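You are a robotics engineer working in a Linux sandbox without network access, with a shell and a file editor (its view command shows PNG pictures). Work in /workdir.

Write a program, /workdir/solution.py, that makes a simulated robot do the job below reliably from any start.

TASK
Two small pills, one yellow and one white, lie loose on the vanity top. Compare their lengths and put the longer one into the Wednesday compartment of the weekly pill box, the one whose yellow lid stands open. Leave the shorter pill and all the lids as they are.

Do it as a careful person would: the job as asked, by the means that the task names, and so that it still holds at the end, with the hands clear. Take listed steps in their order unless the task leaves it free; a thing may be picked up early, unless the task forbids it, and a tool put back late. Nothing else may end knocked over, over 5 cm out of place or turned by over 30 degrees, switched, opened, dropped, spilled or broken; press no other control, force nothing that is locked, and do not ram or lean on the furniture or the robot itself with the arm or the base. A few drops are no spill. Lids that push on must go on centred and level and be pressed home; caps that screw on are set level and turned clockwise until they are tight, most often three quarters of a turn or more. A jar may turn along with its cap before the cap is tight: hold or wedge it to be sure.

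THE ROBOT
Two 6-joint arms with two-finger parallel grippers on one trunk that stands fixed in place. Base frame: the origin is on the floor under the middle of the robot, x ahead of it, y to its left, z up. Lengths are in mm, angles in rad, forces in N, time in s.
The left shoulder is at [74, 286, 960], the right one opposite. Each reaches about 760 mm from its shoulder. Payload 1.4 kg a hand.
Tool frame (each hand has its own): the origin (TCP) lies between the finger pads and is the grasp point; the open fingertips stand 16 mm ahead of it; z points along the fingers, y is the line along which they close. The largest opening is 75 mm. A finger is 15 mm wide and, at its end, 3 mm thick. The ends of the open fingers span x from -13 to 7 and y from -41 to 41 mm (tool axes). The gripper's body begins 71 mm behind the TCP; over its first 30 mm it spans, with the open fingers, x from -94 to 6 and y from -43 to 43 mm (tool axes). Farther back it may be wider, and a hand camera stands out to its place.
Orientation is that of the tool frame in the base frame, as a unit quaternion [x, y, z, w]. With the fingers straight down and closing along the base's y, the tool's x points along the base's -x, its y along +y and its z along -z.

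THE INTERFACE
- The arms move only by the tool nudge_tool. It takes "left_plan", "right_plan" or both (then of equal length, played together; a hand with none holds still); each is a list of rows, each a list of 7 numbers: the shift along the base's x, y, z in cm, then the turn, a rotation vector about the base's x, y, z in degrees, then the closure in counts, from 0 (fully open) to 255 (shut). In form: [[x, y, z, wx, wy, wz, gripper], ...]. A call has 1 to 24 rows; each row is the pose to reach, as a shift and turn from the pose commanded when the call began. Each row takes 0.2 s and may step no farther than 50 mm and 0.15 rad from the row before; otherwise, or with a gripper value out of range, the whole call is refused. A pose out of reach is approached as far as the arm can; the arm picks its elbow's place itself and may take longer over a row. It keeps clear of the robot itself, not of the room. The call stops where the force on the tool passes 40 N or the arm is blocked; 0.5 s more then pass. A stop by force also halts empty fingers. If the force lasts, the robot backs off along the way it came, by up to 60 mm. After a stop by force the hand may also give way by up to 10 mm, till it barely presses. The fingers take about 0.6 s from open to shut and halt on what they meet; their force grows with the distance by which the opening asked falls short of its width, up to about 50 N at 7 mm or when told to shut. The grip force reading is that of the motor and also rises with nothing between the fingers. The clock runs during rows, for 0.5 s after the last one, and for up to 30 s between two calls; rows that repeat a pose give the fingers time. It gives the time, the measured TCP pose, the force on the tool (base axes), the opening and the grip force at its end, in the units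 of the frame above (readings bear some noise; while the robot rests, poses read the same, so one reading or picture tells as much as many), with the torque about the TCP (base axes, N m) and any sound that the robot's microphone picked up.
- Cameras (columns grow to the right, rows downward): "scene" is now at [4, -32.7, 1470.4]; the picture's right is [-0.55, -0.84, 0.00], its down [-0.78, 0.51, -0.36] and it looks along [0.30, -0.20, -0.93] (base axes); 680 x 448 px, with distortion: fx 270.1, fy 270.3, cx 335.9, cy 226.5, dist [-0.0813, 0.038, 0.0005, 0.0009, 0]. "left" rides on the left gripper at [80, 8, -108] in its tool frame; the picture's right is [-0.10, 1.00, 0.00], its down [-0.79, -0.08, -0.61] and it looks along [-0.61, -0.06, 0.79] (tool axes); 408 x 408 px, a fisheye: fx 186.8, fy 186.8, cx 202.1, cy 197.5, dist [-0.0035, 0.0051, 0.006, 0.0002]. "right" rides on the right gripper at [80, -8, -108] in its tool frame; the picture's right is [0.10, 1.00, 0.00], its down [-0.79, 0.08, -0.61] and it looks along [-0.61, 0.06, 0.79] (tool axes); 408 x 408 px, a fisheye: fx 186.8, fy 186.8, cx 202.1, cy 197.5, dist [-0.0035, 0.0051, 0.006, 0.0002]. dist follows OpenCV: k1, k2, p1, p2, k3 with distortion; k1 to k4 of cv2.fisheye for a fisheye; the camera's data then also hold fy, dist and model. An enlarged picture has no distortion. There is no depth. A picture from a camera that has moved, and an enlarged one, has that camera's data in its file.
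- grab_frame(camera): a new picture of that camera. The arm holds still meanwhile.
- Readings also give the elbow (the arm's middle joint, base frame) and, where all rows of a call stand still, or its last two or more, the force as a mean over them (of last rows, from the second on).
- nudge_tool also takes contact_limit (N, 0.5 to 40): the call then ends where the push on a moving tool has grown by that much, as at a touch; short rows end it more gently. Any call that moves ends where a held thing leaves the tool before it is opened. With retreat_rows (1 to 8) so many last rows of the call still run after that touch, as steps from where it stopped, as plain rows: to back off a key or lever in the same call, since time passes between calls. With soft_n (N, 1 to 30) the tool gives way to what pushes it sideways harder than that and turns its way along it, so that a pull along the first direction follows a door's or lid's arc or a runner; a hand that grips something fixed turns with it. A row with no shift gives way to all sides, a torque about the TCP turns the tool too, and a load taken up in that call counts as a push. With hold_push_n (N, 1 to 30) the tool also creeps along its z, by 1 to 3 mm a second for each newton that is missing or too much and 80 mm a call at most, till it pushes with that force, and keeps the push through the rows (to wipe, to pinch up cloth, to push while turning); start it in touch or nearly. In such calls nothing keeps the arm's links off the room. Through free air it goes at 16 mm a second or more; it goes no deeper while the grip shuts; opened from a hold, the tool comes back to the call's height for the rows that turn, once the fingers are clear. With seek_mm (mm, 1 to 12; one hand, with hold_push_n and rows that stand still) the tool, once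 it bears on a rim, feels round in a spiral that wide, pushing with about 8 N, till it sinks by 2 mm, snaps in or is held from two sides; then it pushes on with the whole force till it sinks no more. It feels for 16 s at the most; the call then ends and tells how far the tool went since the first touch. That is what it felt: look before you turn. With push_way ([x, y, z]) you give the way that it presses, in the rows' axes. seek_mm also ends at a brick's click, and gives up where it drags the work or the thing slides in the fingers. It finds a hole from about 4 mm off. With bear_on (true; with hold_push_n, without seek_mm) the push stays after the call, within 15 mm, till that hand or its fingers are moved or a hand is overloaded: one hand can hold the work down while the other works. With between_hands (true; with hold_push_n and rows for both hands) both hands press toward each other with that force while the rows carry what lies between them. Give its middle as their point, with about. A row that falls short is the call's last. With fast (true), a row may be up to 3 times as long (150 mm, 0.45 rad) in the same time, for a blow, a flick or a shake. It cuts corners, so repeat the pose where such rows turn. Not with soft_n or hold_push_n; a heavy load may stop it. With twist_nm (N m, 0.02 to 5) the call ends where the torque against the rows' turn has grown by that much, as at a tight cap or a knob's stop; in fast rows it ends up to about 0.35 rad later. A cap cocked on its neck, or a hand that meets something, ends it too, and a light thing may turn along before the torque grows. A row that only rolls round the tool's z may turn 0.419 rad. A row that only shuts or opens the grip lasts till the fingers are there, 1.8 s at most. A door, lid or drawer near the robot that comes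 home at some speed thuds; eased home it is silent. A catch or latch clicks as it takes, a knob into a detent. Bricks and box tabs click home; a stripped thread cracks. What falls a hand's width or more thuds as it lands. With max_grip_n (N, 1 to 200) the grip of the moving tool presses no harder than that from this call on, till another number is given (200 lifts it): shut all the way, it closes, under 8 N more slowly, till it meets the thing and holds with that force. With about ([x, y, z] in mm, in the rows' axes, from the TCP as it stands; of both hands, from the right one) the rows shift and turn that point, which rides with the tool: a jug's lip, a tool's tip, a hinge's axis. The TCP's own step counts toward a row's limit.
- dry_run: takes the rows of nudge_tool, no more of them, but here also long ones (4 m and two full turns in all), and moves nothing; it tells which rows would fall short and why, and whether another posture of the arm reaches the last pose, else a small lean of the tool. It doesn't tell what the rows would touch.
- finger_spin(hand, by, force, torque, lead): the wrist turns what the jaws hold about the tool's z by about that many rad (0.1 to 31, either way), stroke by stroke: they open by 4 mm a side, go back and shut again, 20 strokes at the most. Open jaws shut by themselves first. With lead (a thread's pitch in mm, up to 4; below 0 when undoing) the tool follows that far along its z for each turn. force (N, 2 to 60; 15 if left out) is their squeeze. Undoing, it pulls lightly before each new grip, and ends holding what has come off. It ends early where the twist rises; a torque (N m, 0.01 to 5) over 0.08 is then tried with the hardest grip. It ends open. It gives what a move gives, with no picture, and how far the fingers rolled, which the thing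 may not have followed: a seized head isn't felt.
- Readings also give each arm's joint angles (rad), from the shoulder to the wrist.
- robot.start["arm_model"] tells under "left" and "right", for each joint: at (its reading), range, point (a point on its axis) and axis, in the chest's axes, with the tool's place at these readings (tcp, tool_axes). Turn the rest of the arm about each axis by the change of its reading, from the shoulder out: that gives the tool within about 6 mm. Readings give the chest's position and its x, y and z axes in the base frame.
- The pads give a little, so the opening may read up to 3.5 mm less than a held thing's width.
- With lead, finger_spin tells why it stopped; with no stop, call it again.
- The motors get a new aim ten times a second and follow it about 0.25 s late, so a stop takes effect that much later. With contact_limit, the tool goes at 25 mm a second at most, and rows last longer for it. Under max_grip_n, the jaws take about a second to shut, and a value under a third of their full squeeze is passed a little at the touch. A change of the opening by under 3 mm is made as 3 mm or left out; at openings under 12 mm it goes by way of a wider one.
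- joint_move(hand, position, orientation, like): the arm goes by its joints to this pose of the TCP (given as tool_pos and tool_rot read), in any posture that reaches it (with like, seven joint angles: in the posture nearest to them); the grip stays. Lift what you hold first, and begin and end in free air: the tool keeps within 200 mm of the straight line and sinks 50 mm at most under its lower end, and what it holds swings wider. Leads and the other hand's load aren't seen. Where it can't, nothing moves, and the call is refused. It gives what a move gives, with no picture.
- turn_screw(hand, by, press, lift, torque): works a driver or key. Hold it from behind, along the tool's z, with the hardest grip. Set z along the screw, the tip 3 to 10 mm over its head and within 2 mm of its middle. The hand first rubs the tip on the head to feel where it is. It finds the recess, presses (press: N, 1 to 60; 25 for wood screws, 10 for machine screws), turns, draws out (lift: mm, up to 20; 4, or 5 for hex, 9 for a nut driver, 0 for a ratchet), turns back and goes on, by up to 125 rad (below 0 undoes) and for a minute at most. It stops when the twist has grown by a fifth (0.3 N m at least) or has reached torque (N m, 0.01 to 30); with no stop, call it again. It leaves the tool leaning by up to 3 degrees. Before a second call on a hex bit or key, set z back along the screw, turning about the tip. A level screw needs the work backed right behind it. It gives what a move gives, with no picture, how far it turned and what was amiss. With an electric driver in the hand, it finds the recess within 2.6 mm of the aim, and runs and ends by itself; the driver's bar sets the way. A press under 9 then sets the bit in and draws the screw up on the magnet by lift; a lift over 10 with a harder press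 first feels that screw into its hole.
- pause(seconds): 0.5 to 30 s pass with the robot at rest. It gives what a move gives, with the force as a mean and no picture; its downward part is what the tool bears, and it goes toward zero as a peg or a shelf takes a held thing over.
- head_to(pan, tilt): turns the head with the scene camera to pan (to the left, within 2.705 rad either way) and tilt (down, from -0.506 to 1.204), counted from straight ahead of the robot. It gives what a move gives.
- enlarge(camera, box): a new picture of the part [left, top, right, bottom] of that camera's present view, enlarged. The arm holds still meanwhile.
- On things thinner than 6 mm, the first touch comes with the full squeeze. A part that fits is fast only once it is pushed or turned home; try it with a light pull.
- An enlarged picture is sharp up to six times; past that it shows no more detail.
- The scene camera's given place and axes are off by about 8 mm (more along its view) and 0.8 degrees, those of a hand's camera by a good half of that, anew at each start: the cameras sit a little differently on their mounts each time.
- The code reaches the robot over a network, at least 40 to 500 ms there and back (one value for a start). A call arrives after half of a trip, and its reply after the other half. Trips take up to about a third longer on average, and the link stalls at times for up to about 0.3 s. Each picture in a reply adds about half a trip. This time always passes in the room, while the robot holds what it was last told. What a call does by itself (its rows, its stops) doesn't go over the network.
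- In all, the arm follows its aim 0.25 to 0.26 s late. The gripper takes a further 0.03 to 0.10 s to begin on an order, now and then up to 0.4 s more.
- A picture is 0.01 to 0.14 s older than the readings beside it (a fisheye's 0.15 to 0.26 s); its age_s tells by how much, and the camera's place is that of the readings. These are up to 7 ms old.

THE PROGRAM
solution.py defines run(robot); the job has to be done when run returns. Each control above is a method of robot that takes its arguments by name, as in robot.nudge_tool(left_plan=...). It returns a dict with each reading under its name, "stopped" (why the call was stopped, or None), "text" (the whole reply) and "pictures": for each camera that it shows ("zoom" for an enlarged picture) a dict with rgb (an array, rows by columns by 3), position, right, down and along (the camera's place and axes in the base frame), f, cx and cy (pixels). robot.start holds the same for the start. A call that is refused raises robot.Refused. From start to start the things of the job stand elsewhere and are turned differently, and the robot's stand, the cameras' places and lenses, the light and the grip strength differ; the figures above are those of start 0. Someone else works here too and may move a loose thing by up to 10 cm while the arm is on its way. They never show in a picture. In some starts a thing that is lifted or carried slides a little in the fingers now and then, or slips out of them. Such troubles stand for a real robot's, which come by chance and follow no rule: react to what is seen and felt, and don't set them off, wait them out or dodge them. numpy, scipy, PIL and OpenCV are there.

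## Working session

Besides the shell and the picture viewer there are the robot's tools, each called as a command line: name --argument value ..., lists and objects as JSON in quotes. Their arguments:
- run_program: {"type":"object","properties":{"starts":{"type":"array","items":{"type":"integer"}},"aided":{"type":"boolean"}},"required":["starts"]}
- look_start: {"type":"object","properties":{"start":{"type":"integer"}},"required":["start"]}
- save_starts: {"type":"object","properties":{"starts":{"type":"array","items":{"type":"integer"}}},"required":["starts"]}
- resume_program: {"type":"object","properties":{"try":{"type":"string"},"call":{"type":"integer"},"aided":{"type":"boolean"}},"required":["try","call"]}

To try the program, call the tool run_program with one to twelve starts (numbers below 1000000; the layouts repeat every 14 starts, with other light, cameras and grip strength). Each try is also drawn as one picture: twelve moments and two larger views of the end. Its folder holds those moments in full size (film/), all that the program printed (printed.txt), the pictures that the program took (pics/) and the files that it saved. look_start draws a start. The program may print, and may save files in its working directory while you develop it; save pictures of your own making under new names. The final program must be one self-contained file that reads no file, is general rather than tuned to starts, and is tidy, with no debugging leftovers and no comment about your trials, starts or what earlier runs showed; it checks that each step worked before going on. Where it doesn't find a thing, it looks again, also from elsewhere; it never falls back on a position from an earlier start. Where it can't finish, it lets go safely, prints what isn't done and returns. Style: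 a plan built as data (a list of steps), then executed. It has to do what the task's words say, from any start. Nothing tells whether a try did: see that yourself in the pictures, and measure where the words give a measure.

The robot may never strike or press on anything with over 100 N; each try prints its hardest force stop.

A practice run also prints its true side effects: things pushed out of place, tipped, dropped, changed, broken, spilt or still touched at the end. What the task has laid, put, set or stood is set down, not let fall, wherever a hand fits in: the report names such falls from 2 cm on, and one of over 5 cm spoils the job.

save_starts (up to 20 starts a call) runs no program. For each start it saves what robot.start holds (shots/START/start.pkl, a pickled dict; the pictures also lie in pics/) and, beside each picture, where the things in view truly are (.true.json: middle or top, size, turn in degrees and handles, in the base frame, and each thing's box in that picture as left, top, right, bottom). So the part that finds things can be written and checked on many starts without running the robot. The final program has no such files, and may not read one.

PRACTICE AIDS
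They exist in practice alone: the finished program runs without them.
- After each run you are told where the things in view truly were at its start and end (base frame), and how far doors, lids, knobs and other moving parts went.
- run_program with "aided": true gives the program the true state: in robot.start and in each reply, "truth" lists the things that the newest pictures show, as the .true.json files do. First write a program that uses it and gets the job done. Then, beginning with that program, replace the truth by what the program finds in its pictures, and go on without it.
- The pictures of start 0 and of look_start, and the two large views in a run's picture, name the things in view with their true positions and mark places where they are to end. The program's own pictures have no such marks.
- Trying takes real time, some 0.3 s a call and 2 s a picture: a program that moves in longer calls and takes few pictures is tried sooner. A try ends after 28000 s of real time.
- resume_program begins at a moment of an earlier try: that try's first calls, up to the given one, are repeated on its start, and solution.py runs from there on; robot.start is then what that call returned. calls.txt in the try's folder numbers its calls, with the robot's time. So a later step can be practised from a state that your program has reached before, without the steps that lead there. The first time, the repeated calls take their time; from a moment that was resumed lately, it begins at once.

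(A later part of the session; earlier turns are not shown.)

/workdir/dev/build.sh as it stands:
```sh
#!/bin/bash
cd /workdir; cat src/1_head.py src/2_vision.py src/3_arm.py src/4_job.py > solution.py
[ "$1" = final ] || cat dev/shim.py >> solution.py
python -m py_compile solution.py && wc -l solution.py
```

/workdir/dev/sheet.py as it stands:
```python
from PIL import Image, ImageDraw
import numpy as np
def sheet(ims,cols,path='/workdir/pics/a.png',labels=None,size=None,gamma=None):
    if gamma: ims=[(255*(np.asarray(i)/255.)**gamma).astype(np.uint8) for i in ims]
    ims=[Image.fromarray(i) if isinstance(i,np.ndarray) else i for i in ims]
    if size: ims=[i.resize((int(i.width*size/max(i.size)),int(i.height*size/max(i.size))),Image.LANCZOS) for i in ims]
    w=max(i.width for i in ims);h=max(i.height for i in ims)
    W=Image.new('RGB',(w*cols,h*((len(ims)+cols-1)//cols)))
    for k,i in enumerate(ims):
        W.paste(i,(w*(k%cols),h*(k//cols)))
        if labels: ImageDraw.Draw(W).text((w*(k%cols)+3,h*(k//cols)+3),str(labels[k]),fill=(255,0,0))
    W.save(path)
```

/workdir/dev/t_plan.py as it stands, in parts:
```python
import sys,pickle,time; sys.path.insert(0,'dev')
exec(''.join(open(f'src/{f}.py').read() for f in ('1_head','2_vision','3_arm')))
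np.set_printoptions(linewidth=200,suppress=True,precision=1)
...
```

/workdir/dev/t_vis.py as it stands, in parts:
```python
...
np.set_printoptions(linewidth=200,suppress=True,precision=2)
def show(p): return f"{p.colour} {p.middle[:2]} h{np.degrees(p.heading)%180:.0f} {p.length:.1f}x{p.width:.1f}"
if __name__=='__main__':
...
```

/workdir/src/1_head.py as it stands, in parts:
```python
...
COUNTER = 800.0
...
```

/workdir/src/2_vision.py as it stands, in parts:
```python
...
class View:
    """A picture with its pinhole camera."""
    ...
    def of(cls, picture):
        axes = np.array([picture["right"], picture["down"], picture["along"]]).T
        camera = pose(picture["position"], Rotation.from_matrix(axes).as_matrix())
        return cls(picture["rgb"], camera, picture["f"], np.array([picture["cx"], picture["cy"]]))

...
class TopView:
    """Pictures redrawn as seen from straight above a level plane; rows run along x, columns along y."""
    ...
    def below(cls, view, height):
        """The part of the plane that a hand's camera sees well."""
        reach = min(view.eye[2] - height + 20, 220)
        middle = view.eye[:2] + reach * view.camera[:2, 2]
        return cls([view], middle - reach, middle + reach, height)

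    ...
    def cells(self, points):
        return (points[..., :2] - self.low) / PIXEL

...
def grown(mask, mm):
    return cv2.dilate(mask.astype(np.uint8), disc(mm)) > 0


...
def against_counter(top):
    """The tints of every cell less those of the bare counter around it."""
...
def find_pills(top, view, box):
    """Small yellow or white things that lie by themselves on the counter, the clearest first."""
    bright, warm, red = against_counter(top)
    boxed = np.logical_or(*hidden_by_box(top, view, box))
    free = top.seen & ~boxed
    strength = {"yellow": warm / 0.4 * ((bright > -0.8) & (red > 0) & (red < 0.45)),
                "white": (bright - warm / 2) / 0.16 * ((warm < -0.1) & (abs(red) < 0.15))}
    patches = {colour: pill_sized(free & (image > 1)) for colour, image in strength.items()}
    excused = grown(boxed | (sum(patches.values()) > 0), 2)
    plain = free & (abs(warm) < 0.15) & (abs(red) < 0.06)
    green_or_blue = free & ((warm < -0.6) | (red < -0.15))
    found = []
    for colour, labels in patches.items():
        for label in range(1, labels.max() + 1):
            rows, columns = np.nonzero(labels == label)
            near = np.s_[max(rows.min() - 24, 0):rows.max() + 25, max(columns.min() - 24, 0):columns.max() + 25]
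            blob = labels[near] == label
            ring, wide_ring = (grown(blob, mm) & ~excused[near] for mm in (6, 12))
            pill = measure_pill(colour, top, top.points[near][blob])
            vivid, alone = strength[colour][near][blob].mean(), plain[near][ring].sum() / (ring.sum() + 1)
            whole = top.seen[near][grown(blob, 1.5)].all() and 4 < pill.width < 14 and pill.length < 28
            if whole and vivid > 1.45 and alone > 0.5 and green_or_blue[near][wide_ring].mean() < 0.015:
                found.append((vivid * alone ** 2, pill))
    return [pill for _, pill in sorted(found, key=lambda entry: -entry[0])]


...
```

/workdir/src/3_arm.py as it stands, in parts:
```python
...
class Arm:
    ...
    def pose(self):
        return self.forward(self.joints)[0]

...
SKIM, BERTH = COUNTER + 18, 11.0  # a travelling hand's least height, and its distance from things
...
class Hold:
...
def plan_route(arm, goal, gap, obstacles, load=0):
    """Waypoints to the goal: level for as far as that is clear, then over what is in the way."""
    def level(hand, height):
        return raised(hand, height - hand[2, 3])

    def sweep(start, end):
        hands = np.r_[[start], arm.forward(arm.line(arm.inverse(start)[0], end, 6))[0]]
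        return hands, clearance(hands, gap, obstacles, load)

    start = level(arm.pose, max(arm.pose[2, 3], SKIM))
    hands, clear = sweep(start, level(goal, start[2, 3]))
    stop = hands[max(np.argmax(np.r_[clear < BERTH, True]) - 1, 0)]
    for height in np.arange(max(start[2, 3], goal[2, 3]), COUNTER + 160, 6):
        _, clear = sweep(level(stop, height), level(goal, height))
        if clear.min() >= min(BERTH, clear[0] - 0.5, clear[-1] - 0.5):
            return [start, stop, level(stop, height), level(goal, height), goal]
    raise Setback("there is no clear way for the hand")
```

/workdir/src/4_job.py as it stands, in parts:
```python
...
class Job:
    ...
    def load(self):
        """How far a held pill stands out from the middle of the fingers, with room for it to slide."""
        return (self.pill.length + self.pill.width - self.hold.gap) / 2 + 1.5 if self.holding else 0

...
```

run_program --starts '[30]'

```text
start 30: the program ran to its end; ended at 27 s after 21 calls; force stops 0; side effects: none; picture: runs/014_start30/film.png
truly, at the start (base frame, mm): Wednesday well top [441.0, -31.0, 802.0], turned 0.0 degrees; Monday lid middle [389.0, -32.0, 824.0], turned to -0.0 degrees (shut 0.0, open 125.0); Wednesday lid middle [441.0, 2.0, 842.0], turned to 120.0 degrees (shut 0.0, open 125.0); Tuesday lid middle [415.0, -32.0, 824.0], turned to -0.0 degrees (shut 0.0, open 125.0); Thursday lid middle [467.0, -31.0, 824.0], turned to -0.0 degrees (shut 0.0, open 125.0); pill box middle [467.0, -30.0, 811.0], turned 0.0 degrees; Friday lid middle [493.0, -31.0, 824.0], turned to -0.0 degrees (shut 0.0, open 125.0); Saturday lid middle [519.0, -31.0, 824.0], turned to -0.0 degrees (shut 0.0, open 125.0); Sunday lid middle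 [545.0, -31.0, 824.0], turned to -0.0 degrees (shut 0.0, open 125.0); nail brush middle [617.0, -303.0, 817.0], turned -86.0 degrees; toothbrush middle [673.0, -222.0, 808.0], turned 1.0 degrees; toothbrush middle [676.0, -182.0, 808.0], turned -12.0 degrees; sponge middle [636.0, -53.0, 816.0]; dental drawer middle [509.0, -385.0, 650.0], slid to 0.0 (shut 0.0, open 380.0)
truly, at the end (base frame, mm): Wednesday well top [441.0, -31.0, 802.0], turned 0.0 degrees; nail brush middle [617.0, -303.0, 817.0], turned -86.0 degrees; dental drawer middle [509.0, -385.0, 650.0], slid to 0.0 (shut 0.0, open 380.0)
truly, parts that move: Monday lid turns from 0 (shut) to 125 (open) degrees: -0 at the start, -0 to -0 on the way, -0 at the end; Wednesday lid turns from 0 (shut) to 125 (open) degrees: 120 at the start, 120 to 120 on the way, 120 at the end; Tuesday lid turns from 0 (shut) to 125 (open) degrees: -0 at the start, -0 to -0 on the way, -0 at the end; Thursday lid turns from 0 (shut) to 125 (open) degrees: -0 at the start, -0 to -0 on the way, -0 at the end; Friday lid turns from 0 (shut) to 125 (open) degrees: -0 at the start, -0 to -0 on the way, -0 at the end; Saturday lid turns from 0 (shut) to 125 (open) degrees: -0 at the start, -0 to -0 on the way, -0 at the end; Sunday lid turns from 0 (shut) to 125 (open) degrees: -0 at the start, -0 to -0 on the way, -0 at the end; dental drawer slides from 0 (shut) to 380 (open) mm: 0 at the start, 0 to 0 on the way, 0 at the end
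the white pill is 8 mm long, the yellow pill is 15 mm long
could not reach for the longer pill: there is no clear way for the hand
could not reach for the longer pill: there is no clear way for the hand
```

```bash
cd /workdir; python - <<'E'
s=open('src/3_arm.py').read()
s=s.replace("for height in np.arange(max(start[2, 3], goal[2, 3]), COUNTER + 160, 6):","for height in max(start[2, 3], goal[2, 3]) + np.arange(0, 120, 6):")
s=s.replace("start = level(arm.pose, max(arm.pose[2, 3], SKIM))","start = level(arm.pose, np.clip(arm.pose[2, 3], SKIM, COUNTER + 130))")
open('src/3_arm.py','w').write(s)
E
dev/build.sh; wc -l src/*
```

```text
1039 solution.py
   71 src/1_head.py
  375 src/2_vision.py
  315 src/3_arm.py
  222 src/4_job.py
  983 total
```

run_program --starts '[30]'

```text
start 30: the program ran to its end; ended at 119 s after 52 calls; force stops 0; side effects: none; picture: runs/015_start30/film.png
truly, at the start (base frame, mm): Wednesday well top [441.0, -31.0, 802.0], turned 0.0 degrees; Monday lid middle [389.0, -32.0, 824.0], turned to -0.0 degrees (shut 0.0, open 125.0); Wednesday lid middle [441.0, 2.0, 842.0], turned to 120.0 degrees (shut 0.0, open 125.0); Tuesday lid middle [415.0, -32.0, 824.0], turned to -0.0 degrees (shut 0.0, open 125.0); Thursday lid middle [467.0, -31.0, 824.0], turned to -0.0 degrees (shut 0.0, open 125.0); pill box middle [467.0, -30.0, 811.0], turned 0.0 degrees; Friday lid middle [493.0, -31.0, 824.0], turned to -0.0 degrees (shut 0.0, open 125.0); Saturday lid middle [519.0, -31.0, 824.0], turned to -0.0 degrees (shut 0.0, open 125.0); Sunday lid middle [545.0, -31.0, 824.0], turned to -0.0 degrees (shut 0.0, open 125.0); nail brush middle [617.0, -303.0, 817.0], turned -86.0 degrees; toothbrush middle [673.0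, -222.0, 808.0], turned 1.0 degrees; toothbrush middle [676.0, -182.0, 808.0], turned -12.0 degrees; sponge middle [636.0, -53.0, 816.0]; dental drawer middle [509.0, -385.0, 650.0], slid to 0.0 (shut 0.0, open 380.0)
truly, at the end (base frame, mm): fish oil capsule middle [403.0, -159.0, 803.0], turned -49.0 degrees; Wednesday well top [441.0, -31.0, 802.0], turned 0.0 degrees; vitamin tablet middle [410.0, -116.0, 802.0], turned -94.0 degrees; Tuesday lid middle [415.0, -32.0, 824.0], turned to -0.0 degrees (shut 0.0, open 125.0); Monday lid middle [389.0, -32.0, 824.0], turned to -0.0 degrees (shut 0.0, open 125.0); Thursday lid middle [467.0, -31.0, 824.0], turned to -0.0 degrees (shut 0.0, open 125.0); pill box middle [467.0, -30.0, 811.0], turned 0.0 degrees; Friday lid middle [493.0, -31.0, 824.0], turned to -0.0 degrees (shut 0.0, open 125.0); Wednesday lid middle [441.0, 2.0, 842.0], turned to 120.0 degrees (shut 0.0, open 125.0); Saturday lid middle [519.0, -31.0, 824.0], turned to -0.0 degrees (shut 0.0, open 125.0); Sunday lid middle [545.0, -31.0, 824.0], turned to -0.0 degrees (shut 0.0, open 125.0); sponge middle [636.0, -53.0, 816.0]; toothbrush middle [676.0, -182.0, 808.0], turned -12.0 degrees; toothbrush middle [673.0, -222.0, 808.0], turned 1.0 degrees; dental drawer middle [509.0, -385.0, 650.0], slid to 0.0 (shut 0.0, open 380.0); grooming drawer middle [546.0, 104.0, 650.0], slid to 0.0 (shut 0.0, open 380.0)
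truly, parts that move: Monday lid turns from 0 (shut) to 125 (open) degrees: -0 at the start, -0 to -0 on the way, -0 at the end; Wednesday lid turns from 0 (shut) to 125 (open) degrees: 120 at the start, 120 to 120 on the way, 120 at the end; Tuesday lid turns from 0 (shut) to 125 (open) degrees: -0 at the start, -0 to -0 on the way, -0 at the end; Thursday lid turns from 0 (shut) to 125 (open) degrees: -0 at the start, -0 to -0 on the way, -0 at the end; Friday lid turns from 0 (shut) to 125 (open) degrees: -0 at the start, -0 to -0 on the way, -0 at the end; Saturday lid turns from 0 (shut) to 125 (open) degrees: -0 at the start, -0 to -0 on the way, -0 at the end; Sunday lid turns from 0 (shut) to 125 (open) degrees: -0 at the start, -0 to -0 on the way, -0 at the end; dental drawer slides from 0 (shut) to 380 (open) mm: 0 at the start, 0 to 0 on the way, 0 at the end
the white pill is 8 mm long, the yellow pill is 15 mm long
could not reach for the longer pill: the pill is no longer where it was
could not reach for the longer pill: the pill is no longer where it was
```

```bash
cd /workdir; cat $(ls -d runs/*_start30 | tail -1)/dev.txt
```

```text
== clear the view (#0)
== look over the counter (#3)
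  box [441.1 -32.6] 0.4 ['w [ 409.5 -118.3  803. ] h93 8.3x7.9', 'y [ 402.  -160.6  803. ] h131 15.2x7.9'] head [-4.   0.3  6.4]
== compare the pills (#11)
== choose a hand (#11)
   right hold [ 402.  -160.6  800. ] [131.2   0.    0. ] in box [130.8   0.    0. ] gap 7.9 open 15.9 score 15.2
== reach for the longer pill (#11)
  tips [ 7.4 -3.  -7.1]
  #23 grip 15.9 -> 17.0 0.0
  #24 look true [ 396.1 -164.7  884.1] miss [-5.9 -4.1 -0.9] [-1.   1.5  7.7] vs hold [-5.9 -4.1 84.1] gap 17.0
      box [440.8 -32.1] 0.4 ['w [ 409.1 -118.1  803. ] h60 8.3x7.9', 'y [ 402.  -160.4  803. ] h130 15.2x7.9']
  #27 look true [ 401.  -160.6  831.6] miss [-1.1 -0.2 -0.4] [-0.   0.1  0.2] vs hold [-1.1 -0.2 31.6] gap 17.0
      box - ['w [ 409.2 -118.1  803. ] h84 8.3x7.9', 'y [ 402.  -160.6  803. ] h130 15.2x7.9']
  #29 look true [ 403.3 -162.9  813.6] miss [ 1.3 -2.3  1.6] [-0.  -0.1 -0.3] vs hold [ 1.3 -2.3 13.6] gap 17.0
      box - ['w [ 409.4 -118.1  803. ] h96 8.3x7.9']
  SETBACK the pill is no longer where it was
== clear the view (#29)
== look over the counter (#33)
  box [441.  -32.6] 0.4 ['w [ 409.5 -118.3  803. ] h98 8.3x8.0', 'y [ 402.  -160.7  803. ] h131 15.2x7.9'] head [-4.   0.3  6.5]
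== compare the pills (#41)
== choose a hand (#41)
   right hold [ 402.  -160.7  800. ] [131.1   0.    0. ] in box [130.7   0.    0. ] gap 7.9 open 15.9 score 15.2
== reach for the longer pill (#41)
  #47 look true [ 401.7 -158.3  882.7] miss [-0.3  2.4 -2.3] [0.  0.1 0.1] vs hold [-0.3  2.4 82.7] gap 17.0
      box [440.8 -31.9] 0.2 ['w [ 409.1 -118.1  803. ] h4 8.3x8.0', 'y [ 402.  -160.5  803. ] h130 15.2x7.9']
  #50 look true [ 402.2 -160.3  833. ] miss [0.2 0.2 1. ] [-0.1 -0.3 -0. ] vs hold [ 0.2  0.2 33. ] gap 17.0
      box [440.4 -32.7] 0.1 ['w [ 409.1 -118.1  803. ] h109 8.3x8.0', 'y [ 402.  -160.7  803. ] h129 15.2x7.9']
  #52 look true [ 402.2 -161.3  812.2] miss [ 0.2 -0.6  0.2] [-0.1  0.1  0.3] vs hold [ 0.2 -0.6 12.2] gap 17.0
      box - ['w [ 409.3 -118.1  803. ] h31 8.3x8.0']
  SETBACK the pill is no longer where it was
```

```bash
cd /workdir; cat > dev/pics.py <<'E'
import sys,pickle,glob; sys.path.insert(0,'dev')
from sheet import *
run=sorted(glob.glob(f'runs/*_start{sys.argv[1]}'))[-1] if sys.argv[1].isdigit() else sys.argv[1]
log=[e for e in pickle.load(open(run+'/log.pkl','rb')) if e[0] not in('placed','survey')]
want=[int(a) for a in sys.argv[2:]] or [i for i,e in enumerate(log) if e[0]=='enlarge' and e[1]['camera']!='scene']
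ims=[list(log[i][2]['pictures'].values())[0]['rgb'] for i in want]
sheet(ims,min(len(ims),4 if len(ims)<=8 else 5),labels=want,size=408 if len(ims)<=8 else 320)
E
python dev/pics.py 30
```

```text
(no output)
```

View /workdir/pics/a.png

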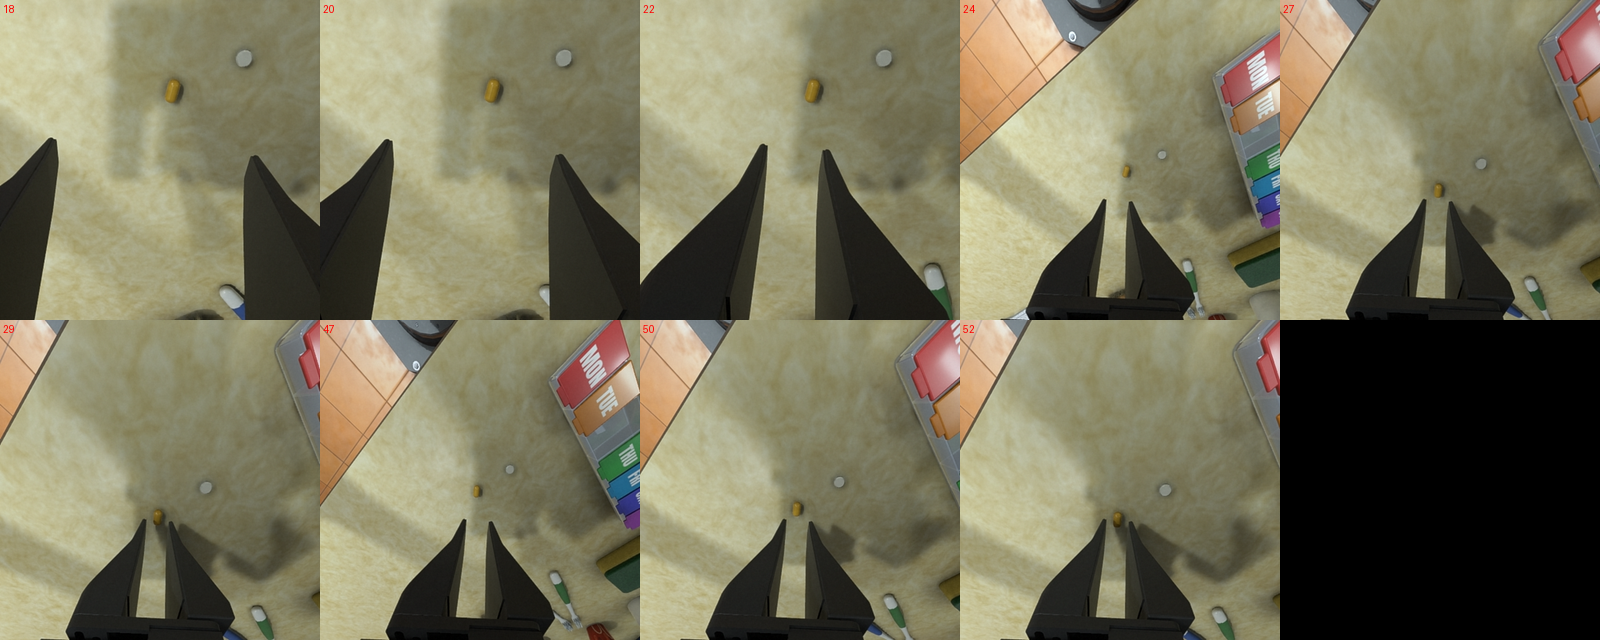

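```bash
cd /workdir; cat > dev/replay.py <<'E'
import sys,pickle,time,glob; sys.path.insert(0,'dev')
exec(''.join(open(f'src/{f}.py').read() for f in ('1_head','2_vision','3_arm')))
from sheet import sheet
np.set_printoptions(linewidth=200,suppress=True,precision=2)
def show(p): return f"{p.colour} {p.middle[:2]} h{np.degrees(p.heading)%180:.0f} {p.length:.1f}x{p.width:.1f}"
def placed(run):
    "call number -> (view on chart, info)"
    if str(run).isdigit(): run=sorted(glob.glob(f'runs/*_start{run}'))[-1]
    out={}; n=-1
    for k,kw,r in pickle.load(open(run+'/log.pkl','rb')):
        if k=='placed': out[n]=(replace(View.of(last['pictures']['zoom']),camera=r['camera']),r)
        elif k!='survey': n+=1; last=r
    return out
E
cat > /tmp/b.py <<'E'
import sys; sys.path.insert(0,'dev')
from replay import *
P=placed(30); ims=[]
for n in (27,29,52):
    v,r=P[n]; c=r['hold'][:2,3]
    top=TopView.below(v,803); b,w,rd=against_counter(top)
    i,j=top.cells(c).astype(int); s=np.s_[i-50:i+50,j-50:j+50]
    g=lambda a:np.dstack([np.clip(a[s]*128+128,0,255).astype(np.uint8)]*3)
    ims+=[top.rgb[s].astype(np.uint8),g(b/2),g(w),g(rd*3)]
    print(n,b[i,j-8:j+9:2],w[i,j-8:j+9:2],rd[i,j-8:j+9:2])
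sheet(ims,4,size=300)
E
python /tmp/b.py
```

```text
27 [-0.25 -0.26 -0.25 -0.29 -0.33 -0.35 -0.39 -0.45 -0.55] [0.85 0.96 0.94 0.99 1.02 1.   1.   0.93 0.77] [0.17 0.18 0.18 0.19 0.19 0.19 0.19 0.18 0.16]
29 [-0.71 -0.48 -0.44 -0.45 -0.47 -0.48 -0.49 -0.5  -0.53] [0.83 0.88 1.   1.07 1.08 1.08 1.05 0.98 0.84] [0.17 0.18 0.19 0.19 0.19 0.19 0.18 0.18 0.18]
52 [-0.76 -0.9  -0.64 -0.49 -0.52 -0.51 -0.54 -0.6  -0.62] [0.64 1.11 1.05 1.   1.08 1.07 1.03 1.   0.84] [0.17 0.23 0.2  0.19 0.19 0.19 0.19 0.19 0.17]
```

View /workdir/pics/a.png

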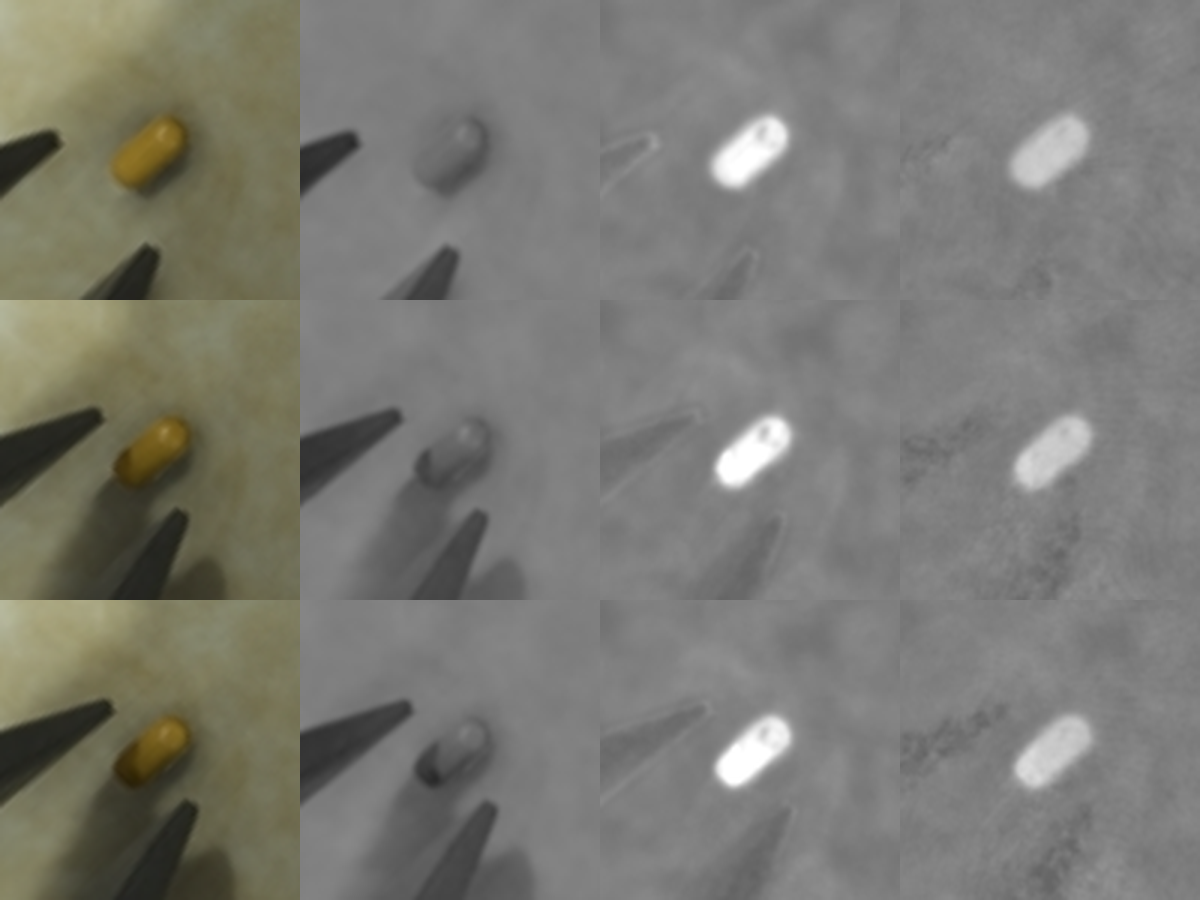

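```bash
cd /workdir; python - <<'E'
s=open('src/2_vision.py').read()
s=s.replace('warm / 0.4 * ((bright > -0.8) & (red > 0) & (red < 0.45))','warm / 0.45 * ((red > 0) & (red < 0.33))')
s=s.replace("""    excused = grown(boxed | (sum(patches.values()) > 0), 2)
""","""    shade = (bright < -0.4) & (abs(warm + 0.2) < 0.3) & (abs(red) < 0.2)
    excused = shade | grown(boxed | (sum(patches.values()) > 0), 2)
""")
s=s.replace("((warm < -0.6) | (red < -0.15))","((warm < -0.8) | (red < -0.3))")
open('src/2_vision.py','w').write(s)
E
python dev/t_vis.py | cut -c1-200; dev/build.sh
```

```text
013_start14 [469.28 -63.16] -45.3 1.0163 ['yellow [ 375.55 -187.79] h10 15.2x7.8', 'white [ 474.09 -202.23] h60 8.4x7.8'] 533 [1.59 1.23 2.11 0.58]
013_start15 [443.36   6.33] 33.4 1.0039 ['yellow [ 422.18 -108.36] h8 15.0x7.7', 'white [461.51 -70.98] h84 8.4x7.7'] 650 [1.47 1.13 2.05 0.64]
013_start16 [440.4  -27.67] 0.9 0.9809 ['white [ 410.8  -112.09] h56 8.1x7.8', 'yellow [ 771.05 -308.33] h44 6.7x4.5', 'yellow [ 403.96 -153.77] h132 14.7x7.5'] 812 [1.37 0.97 2.1  0.61]
013_start17 [ 543.1  -160.64] -98.7 1.0192 [] 607 [1.45 1.08 2.03 0.55]
013_start18 [458.35 -94.88] 78.0 0.9849 ['white [ 392.74 -173.66] h78 8.4x7.7', 'yellow [ 388.24 -185.76] h153 15.1x7.4', 'yellow [ 746.96 -386.95] h46 6.8x4.6'] 628 [1.4  1.12 2.28 0.78]
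013_start19 [491.13  -4.79] 1.0 0.996 ['yellow [585.2  -71.88] h13 15.6x7.4', 'white [ 463.99 -127.83] h75 8.2x7.8'] 655 [1.81 1.05 1.94 0.66]
013_start20 [469.63  -2.09] 72.6 0.9957 ['yellow [ 430.03 -161.14] h156 15.5x7.6', 'white [ 394.96 -119.74] h60 8.5x7.7'] 810 [1.45 1.14 2.25 0.7 ]
009_start2 [457.68 -48.31] -0.4 1.0023 ['white [ 426.21 -133.12] h83 8.2x7.7', 'yellow [ 418.39 -175.06] h131 15.2x7.6'] 506 [1.08 1.02 1.66 0.61]
010_start8 [495.27 -97.42] -98.5 1.022 ['white [ 419.51 -104.11] h68 8.4x7.9'] 545 [1.05 1.11 1.52 0.58]
1040 solution.py
```

run_program --starts '[30]'

```text
start 30: the program ran to its end; ended at 181 s after 67 calls; force stops 0; side effects: none; picture: runs/016_start30/film.png
truly, at the start (base frame, mm): Wednesday well top [441.0, -31.0, 802.0], turned 0.0 degrees; Monday lid middle [389.0, -32.0, 824.0], turned to -0.0 degrees (shut 0.0, open 125.0); Wednesday lid middle [441.0, 2.0, 842.0], turned to 120.0 degrees (shut 0.0, open 125.0); Tuesday lid middle [415.0, -32.0, 824.0], turned to -0.0 degrees (shut 0.0, open 125.0); Thursday lid middle [467.0, -31.0, 824.0], turned to -0.0 degrees (shut 0.0, open 125.0); pill box middle [467.0, -30.0, 811.0], turned 0.0 degrees; Friday lid middle [493.0, -31.0, 824.0], turned to -0.0 degrees (shut 0.0, open 125.0); Saturday lid middle [519.0, -31.0, 824.0], turned to -0.0 degrees (shut 0.0, open 125.0); Sunday lid middle [545.0, -31.0, 824.0], turned to -0.0 degrees (shut 0.0, open 125.0); nail brush middle [617.0, -303.0, 817.0], turned -86.0 degrees; toothbrush middle [673.0, -222.0, 808.0], turned 1.0 degrees; toothbrush middle [676.0, -182.0, 808.0], turned -12.0 degrees; sponge middle [636.0, -53.0, 816.0]; dental drawer middle [509.0, -385.0, 650.0], slid to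 0.0 (shut 0.0, open 380.0)
truly, at the end (base frame, mm): fish oil capsule middle [442.0, -35.0, 811.0], turned 91.0 degrees; Wednesday well top [441.0, -31.0, 802.0], turned 0.0 degrees; vitamin tablet middle [410.0, -116.0, 802.0], turned -94.0 degrees; nail brush middle [617.0, -303.0, 817.0], turned -86.0 degrees; dental drawer middle [509.0, -385.0, 650.0], slid to 0.0 (shut 0.0, open 380.0)
truly, parts that move: Monday lid turns from 0 (shut) to 125 (open) degrees: -0 at the start, -0 to -0 on the way, -0 at the end; Wednesday lid turns from 0 (shut) to 125 (open) degrees: 120 at the start, 120 to 120 on the way, 120 at the end; Tuesday lid turns from 0 (shut) to 125 (open) degrees: -0 at the start, -0 to -0 on the way, -0 at the end; Thursday lid turns from 0 (shut) to 125 (open) degrees: -0 at the start, -0 to -0 on the way, -0 at the end; Friday lid turns from 0 (shut) to 125 (open) degrees: -0 at the start, -0 to -0 on the way, -0 at the end; Saturday lid turns from 0 (shut) to 125 (open) degrees: -0 at the start, -0 to -0 on the way, -0 at the end; Sunday lid turns from 0 (shut) to 125 (open) degrees: -0 at the start, -0 to -0 on the way, -0 at the end; dental drawer slides from 0 (shut) to 380 (open) mm: 0 at the start, 0 to 0 on the way, 0 at the end
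the yellow pill is 15 mm long, the white pill is 9 mm long
done: the yellow pill is in the Wednesday well
```

```bash
cd /workdir; cat $(ls -d runs/*_start30 | tail -1)/dev.txt; python dev/pics.py 30
```

```text
== clear the view (#0)
== look over the counter (#3)
  box [441.1 -32.6] 0.4 ['y [ 402.  -160.7  803. ] h132 14.9x7.7', 'w [ 409.6 -118.4  803. ] h75 8.6x7.9'] head [-4.4  0.4  7.1]
== compare the pills (#11)
== choose a hand (#11)
   right hold [ 402.  -160.7  800. ] [132.   0.   0.] in box [131.6   0.    0. ] gap 7.7 open 15.7 score 15.2
== reach for the longer pill (#11)
  tips [ 7.4 -2.7 -7.4]
  #23 grip 15.7 -> 15.0 0.0
  #24 look true [ 396.2 -164.2  884.9] miss [-5.8 -3.5 -0.1] [-1.   1.3  7.8] vs hold [-5.8 -3.5 84.9] gap 15.0
      box [440.8 -32. ] 0.3 ['w [ 409. -118.  803.] h82 8.6x7.9', 'y [ 402.1 -160.5  803. ] h131 14.9x7.7']
  #27 look true [ 401.  -162.   830.4] miss [-1.  -1.5 -1.6] [ 0.   0.4 -0.2] vs hold [-1.  -1.5 30.4] gap 15.0
      box [440.5 -32.8] 0.0 ['w [ 409.2 -118.2  803. ] h5 8.6x7.9', 'y [ 444.  -216.1  803. ] h128 14.9x7.7']
  #30 look true [ 444.3 -214.1  833.6] miss [0.3 2.  1.6] [ 0.2 -0.3  0.2] vs hold [ 0.3  2.  33.6] gap 15.0
      box - ['w [ 408.9 -117.5  803. ] h36 8.6x7.9', 'y [ 444.  -216.1  803. ] h130 14.9x7.7']
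  #32 look true [ 444.3 -217.8  812.7] miss [ 0.3 -1.8  0.7] [-0.1 -0.1 -0.3] vs hold [ 0.3 -1.8 12.7] gap 15.0
      box - ['w [ 408.9 -117.5  803. ] h22 8.6x7.9', 'y [ 444.  -216.1  803. ] h131 14.9x7.7']
  #34 look true [ 443.6 -214.7  810.5] miss [-0.4  1.3 -1.5] [-0.1  0.2  0.1] vs hold [-0.4  1.3 10.5] gap 15.0
      box - ['w [ 408.9 -117.5  803. ] h1 8.6x7.9', 'y [ 443.9 -216.   803. ] h130 14.9x7.7']
  #36 look true [ 443.8 -216.3  811.3] miss [-0.2 -0.4 -0.7] [ 0.  -0.1  0.1] vs hold [-0.2 -0.4 11.3] gap 15.0
      box - ['w [ 408.8 -117.5  803. ] h152 8.6x7.9', 'y [ 443.9 -216.1  803. ] h131 14.9x7.7']
   right hold [ 443.9 -216.1  800. ] [131.3   0.    0. ] in box [131.3   0.    0. ] gap 7.7 open 15.7 score 15.2
== pick it up (#36)
  #38 look true [ 445.  -216.3  800.9] miss [ 1.1 -0.2  1.9] [-0.1 -0.1 -0. ] vs hold [ 1.1 -0.2  0.9] gap 15.0
  #39 grip 0.0 -> 6.1 19.1
== carry it to the Wednesday well (#40)
  #47 look true [441.3 -35.  838. ] miss [ 0.1 -1.7 -2. ] [-0.9 -0.1 -0.1] vs hold [ -2.6 181.1  38. ] gap 6.1
      box [440.5 -32.3] 0.2 ['w [ 408.9 -118.2  803. ] h98 8.6x7.9']
  #49 look true [441.  -32.7 834. ] miss [0.5 0.5 3. ] [ 0.3 -0.2 -0. ] vs hold [ -2.9 183.4  34. ] gap 6.1
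      box [440.5 -32.3] 0.2 ['w [ 408.9 -118.   803. ] h106 8.6x7.9']
  #51 look true [439.9 -33.9 828.2] miss [-0.6 -0.7 -2.8] [-0.1  0.2 -0.1] vs hold [ -4.  182.2  28.2] gap 6.1
      box [440.5 -32.3] 0.2 ['w [ 408.9 -118.   803. ] h138 8.6x7.9']
  #53 look true [441.1 -32.4 831.4] miss [0.7 0.8 0.4] [-0.  -0.3  0.1] vs hold [ -2.8 183.7  31.4] gap 6.1
      box [440.5 -32.3] 0.2 ['w [ 408.9 -118.   803. ] h134 8.6x7.9']
  #55 look true [440.3 -32.9 831.9] miss [-0.1  0.3  0.9] [0.2 0.  0. ] vs hold [ -3.6 183.2  31.9] gap 6.1
      box [440.5 -32.3] 0.2 ['w [ 408.9 -118.1  803. ] h80 8.6x7.9']
   right hold [440.5 -33.2 817. ] [-89.8  10.   -0. ] in box [-90.  10.   0.] gap 7.7 open 11.2 score -0.5
== put it in (#55)
  #57 look true [440.6 -33.9 816.1] miss [ 0.1 -0.7 -0.9] [0.  0.1 0. ] vs hold [ 0.1 -0.7 -0.9] gap 6.1
  #58 grip 11.2 -> 11.2 0.0
== see that it is there (#60)
  #64 look true [414.  -10.9 906.6] miss [-1.   0.  -1.9] [-0.3  0.5 -0.2] vs hold [-26.4  22.3  89.6] gap 11.2
      box [440.8 -32.1] 0.1 []
== take the hands away (#64)
```

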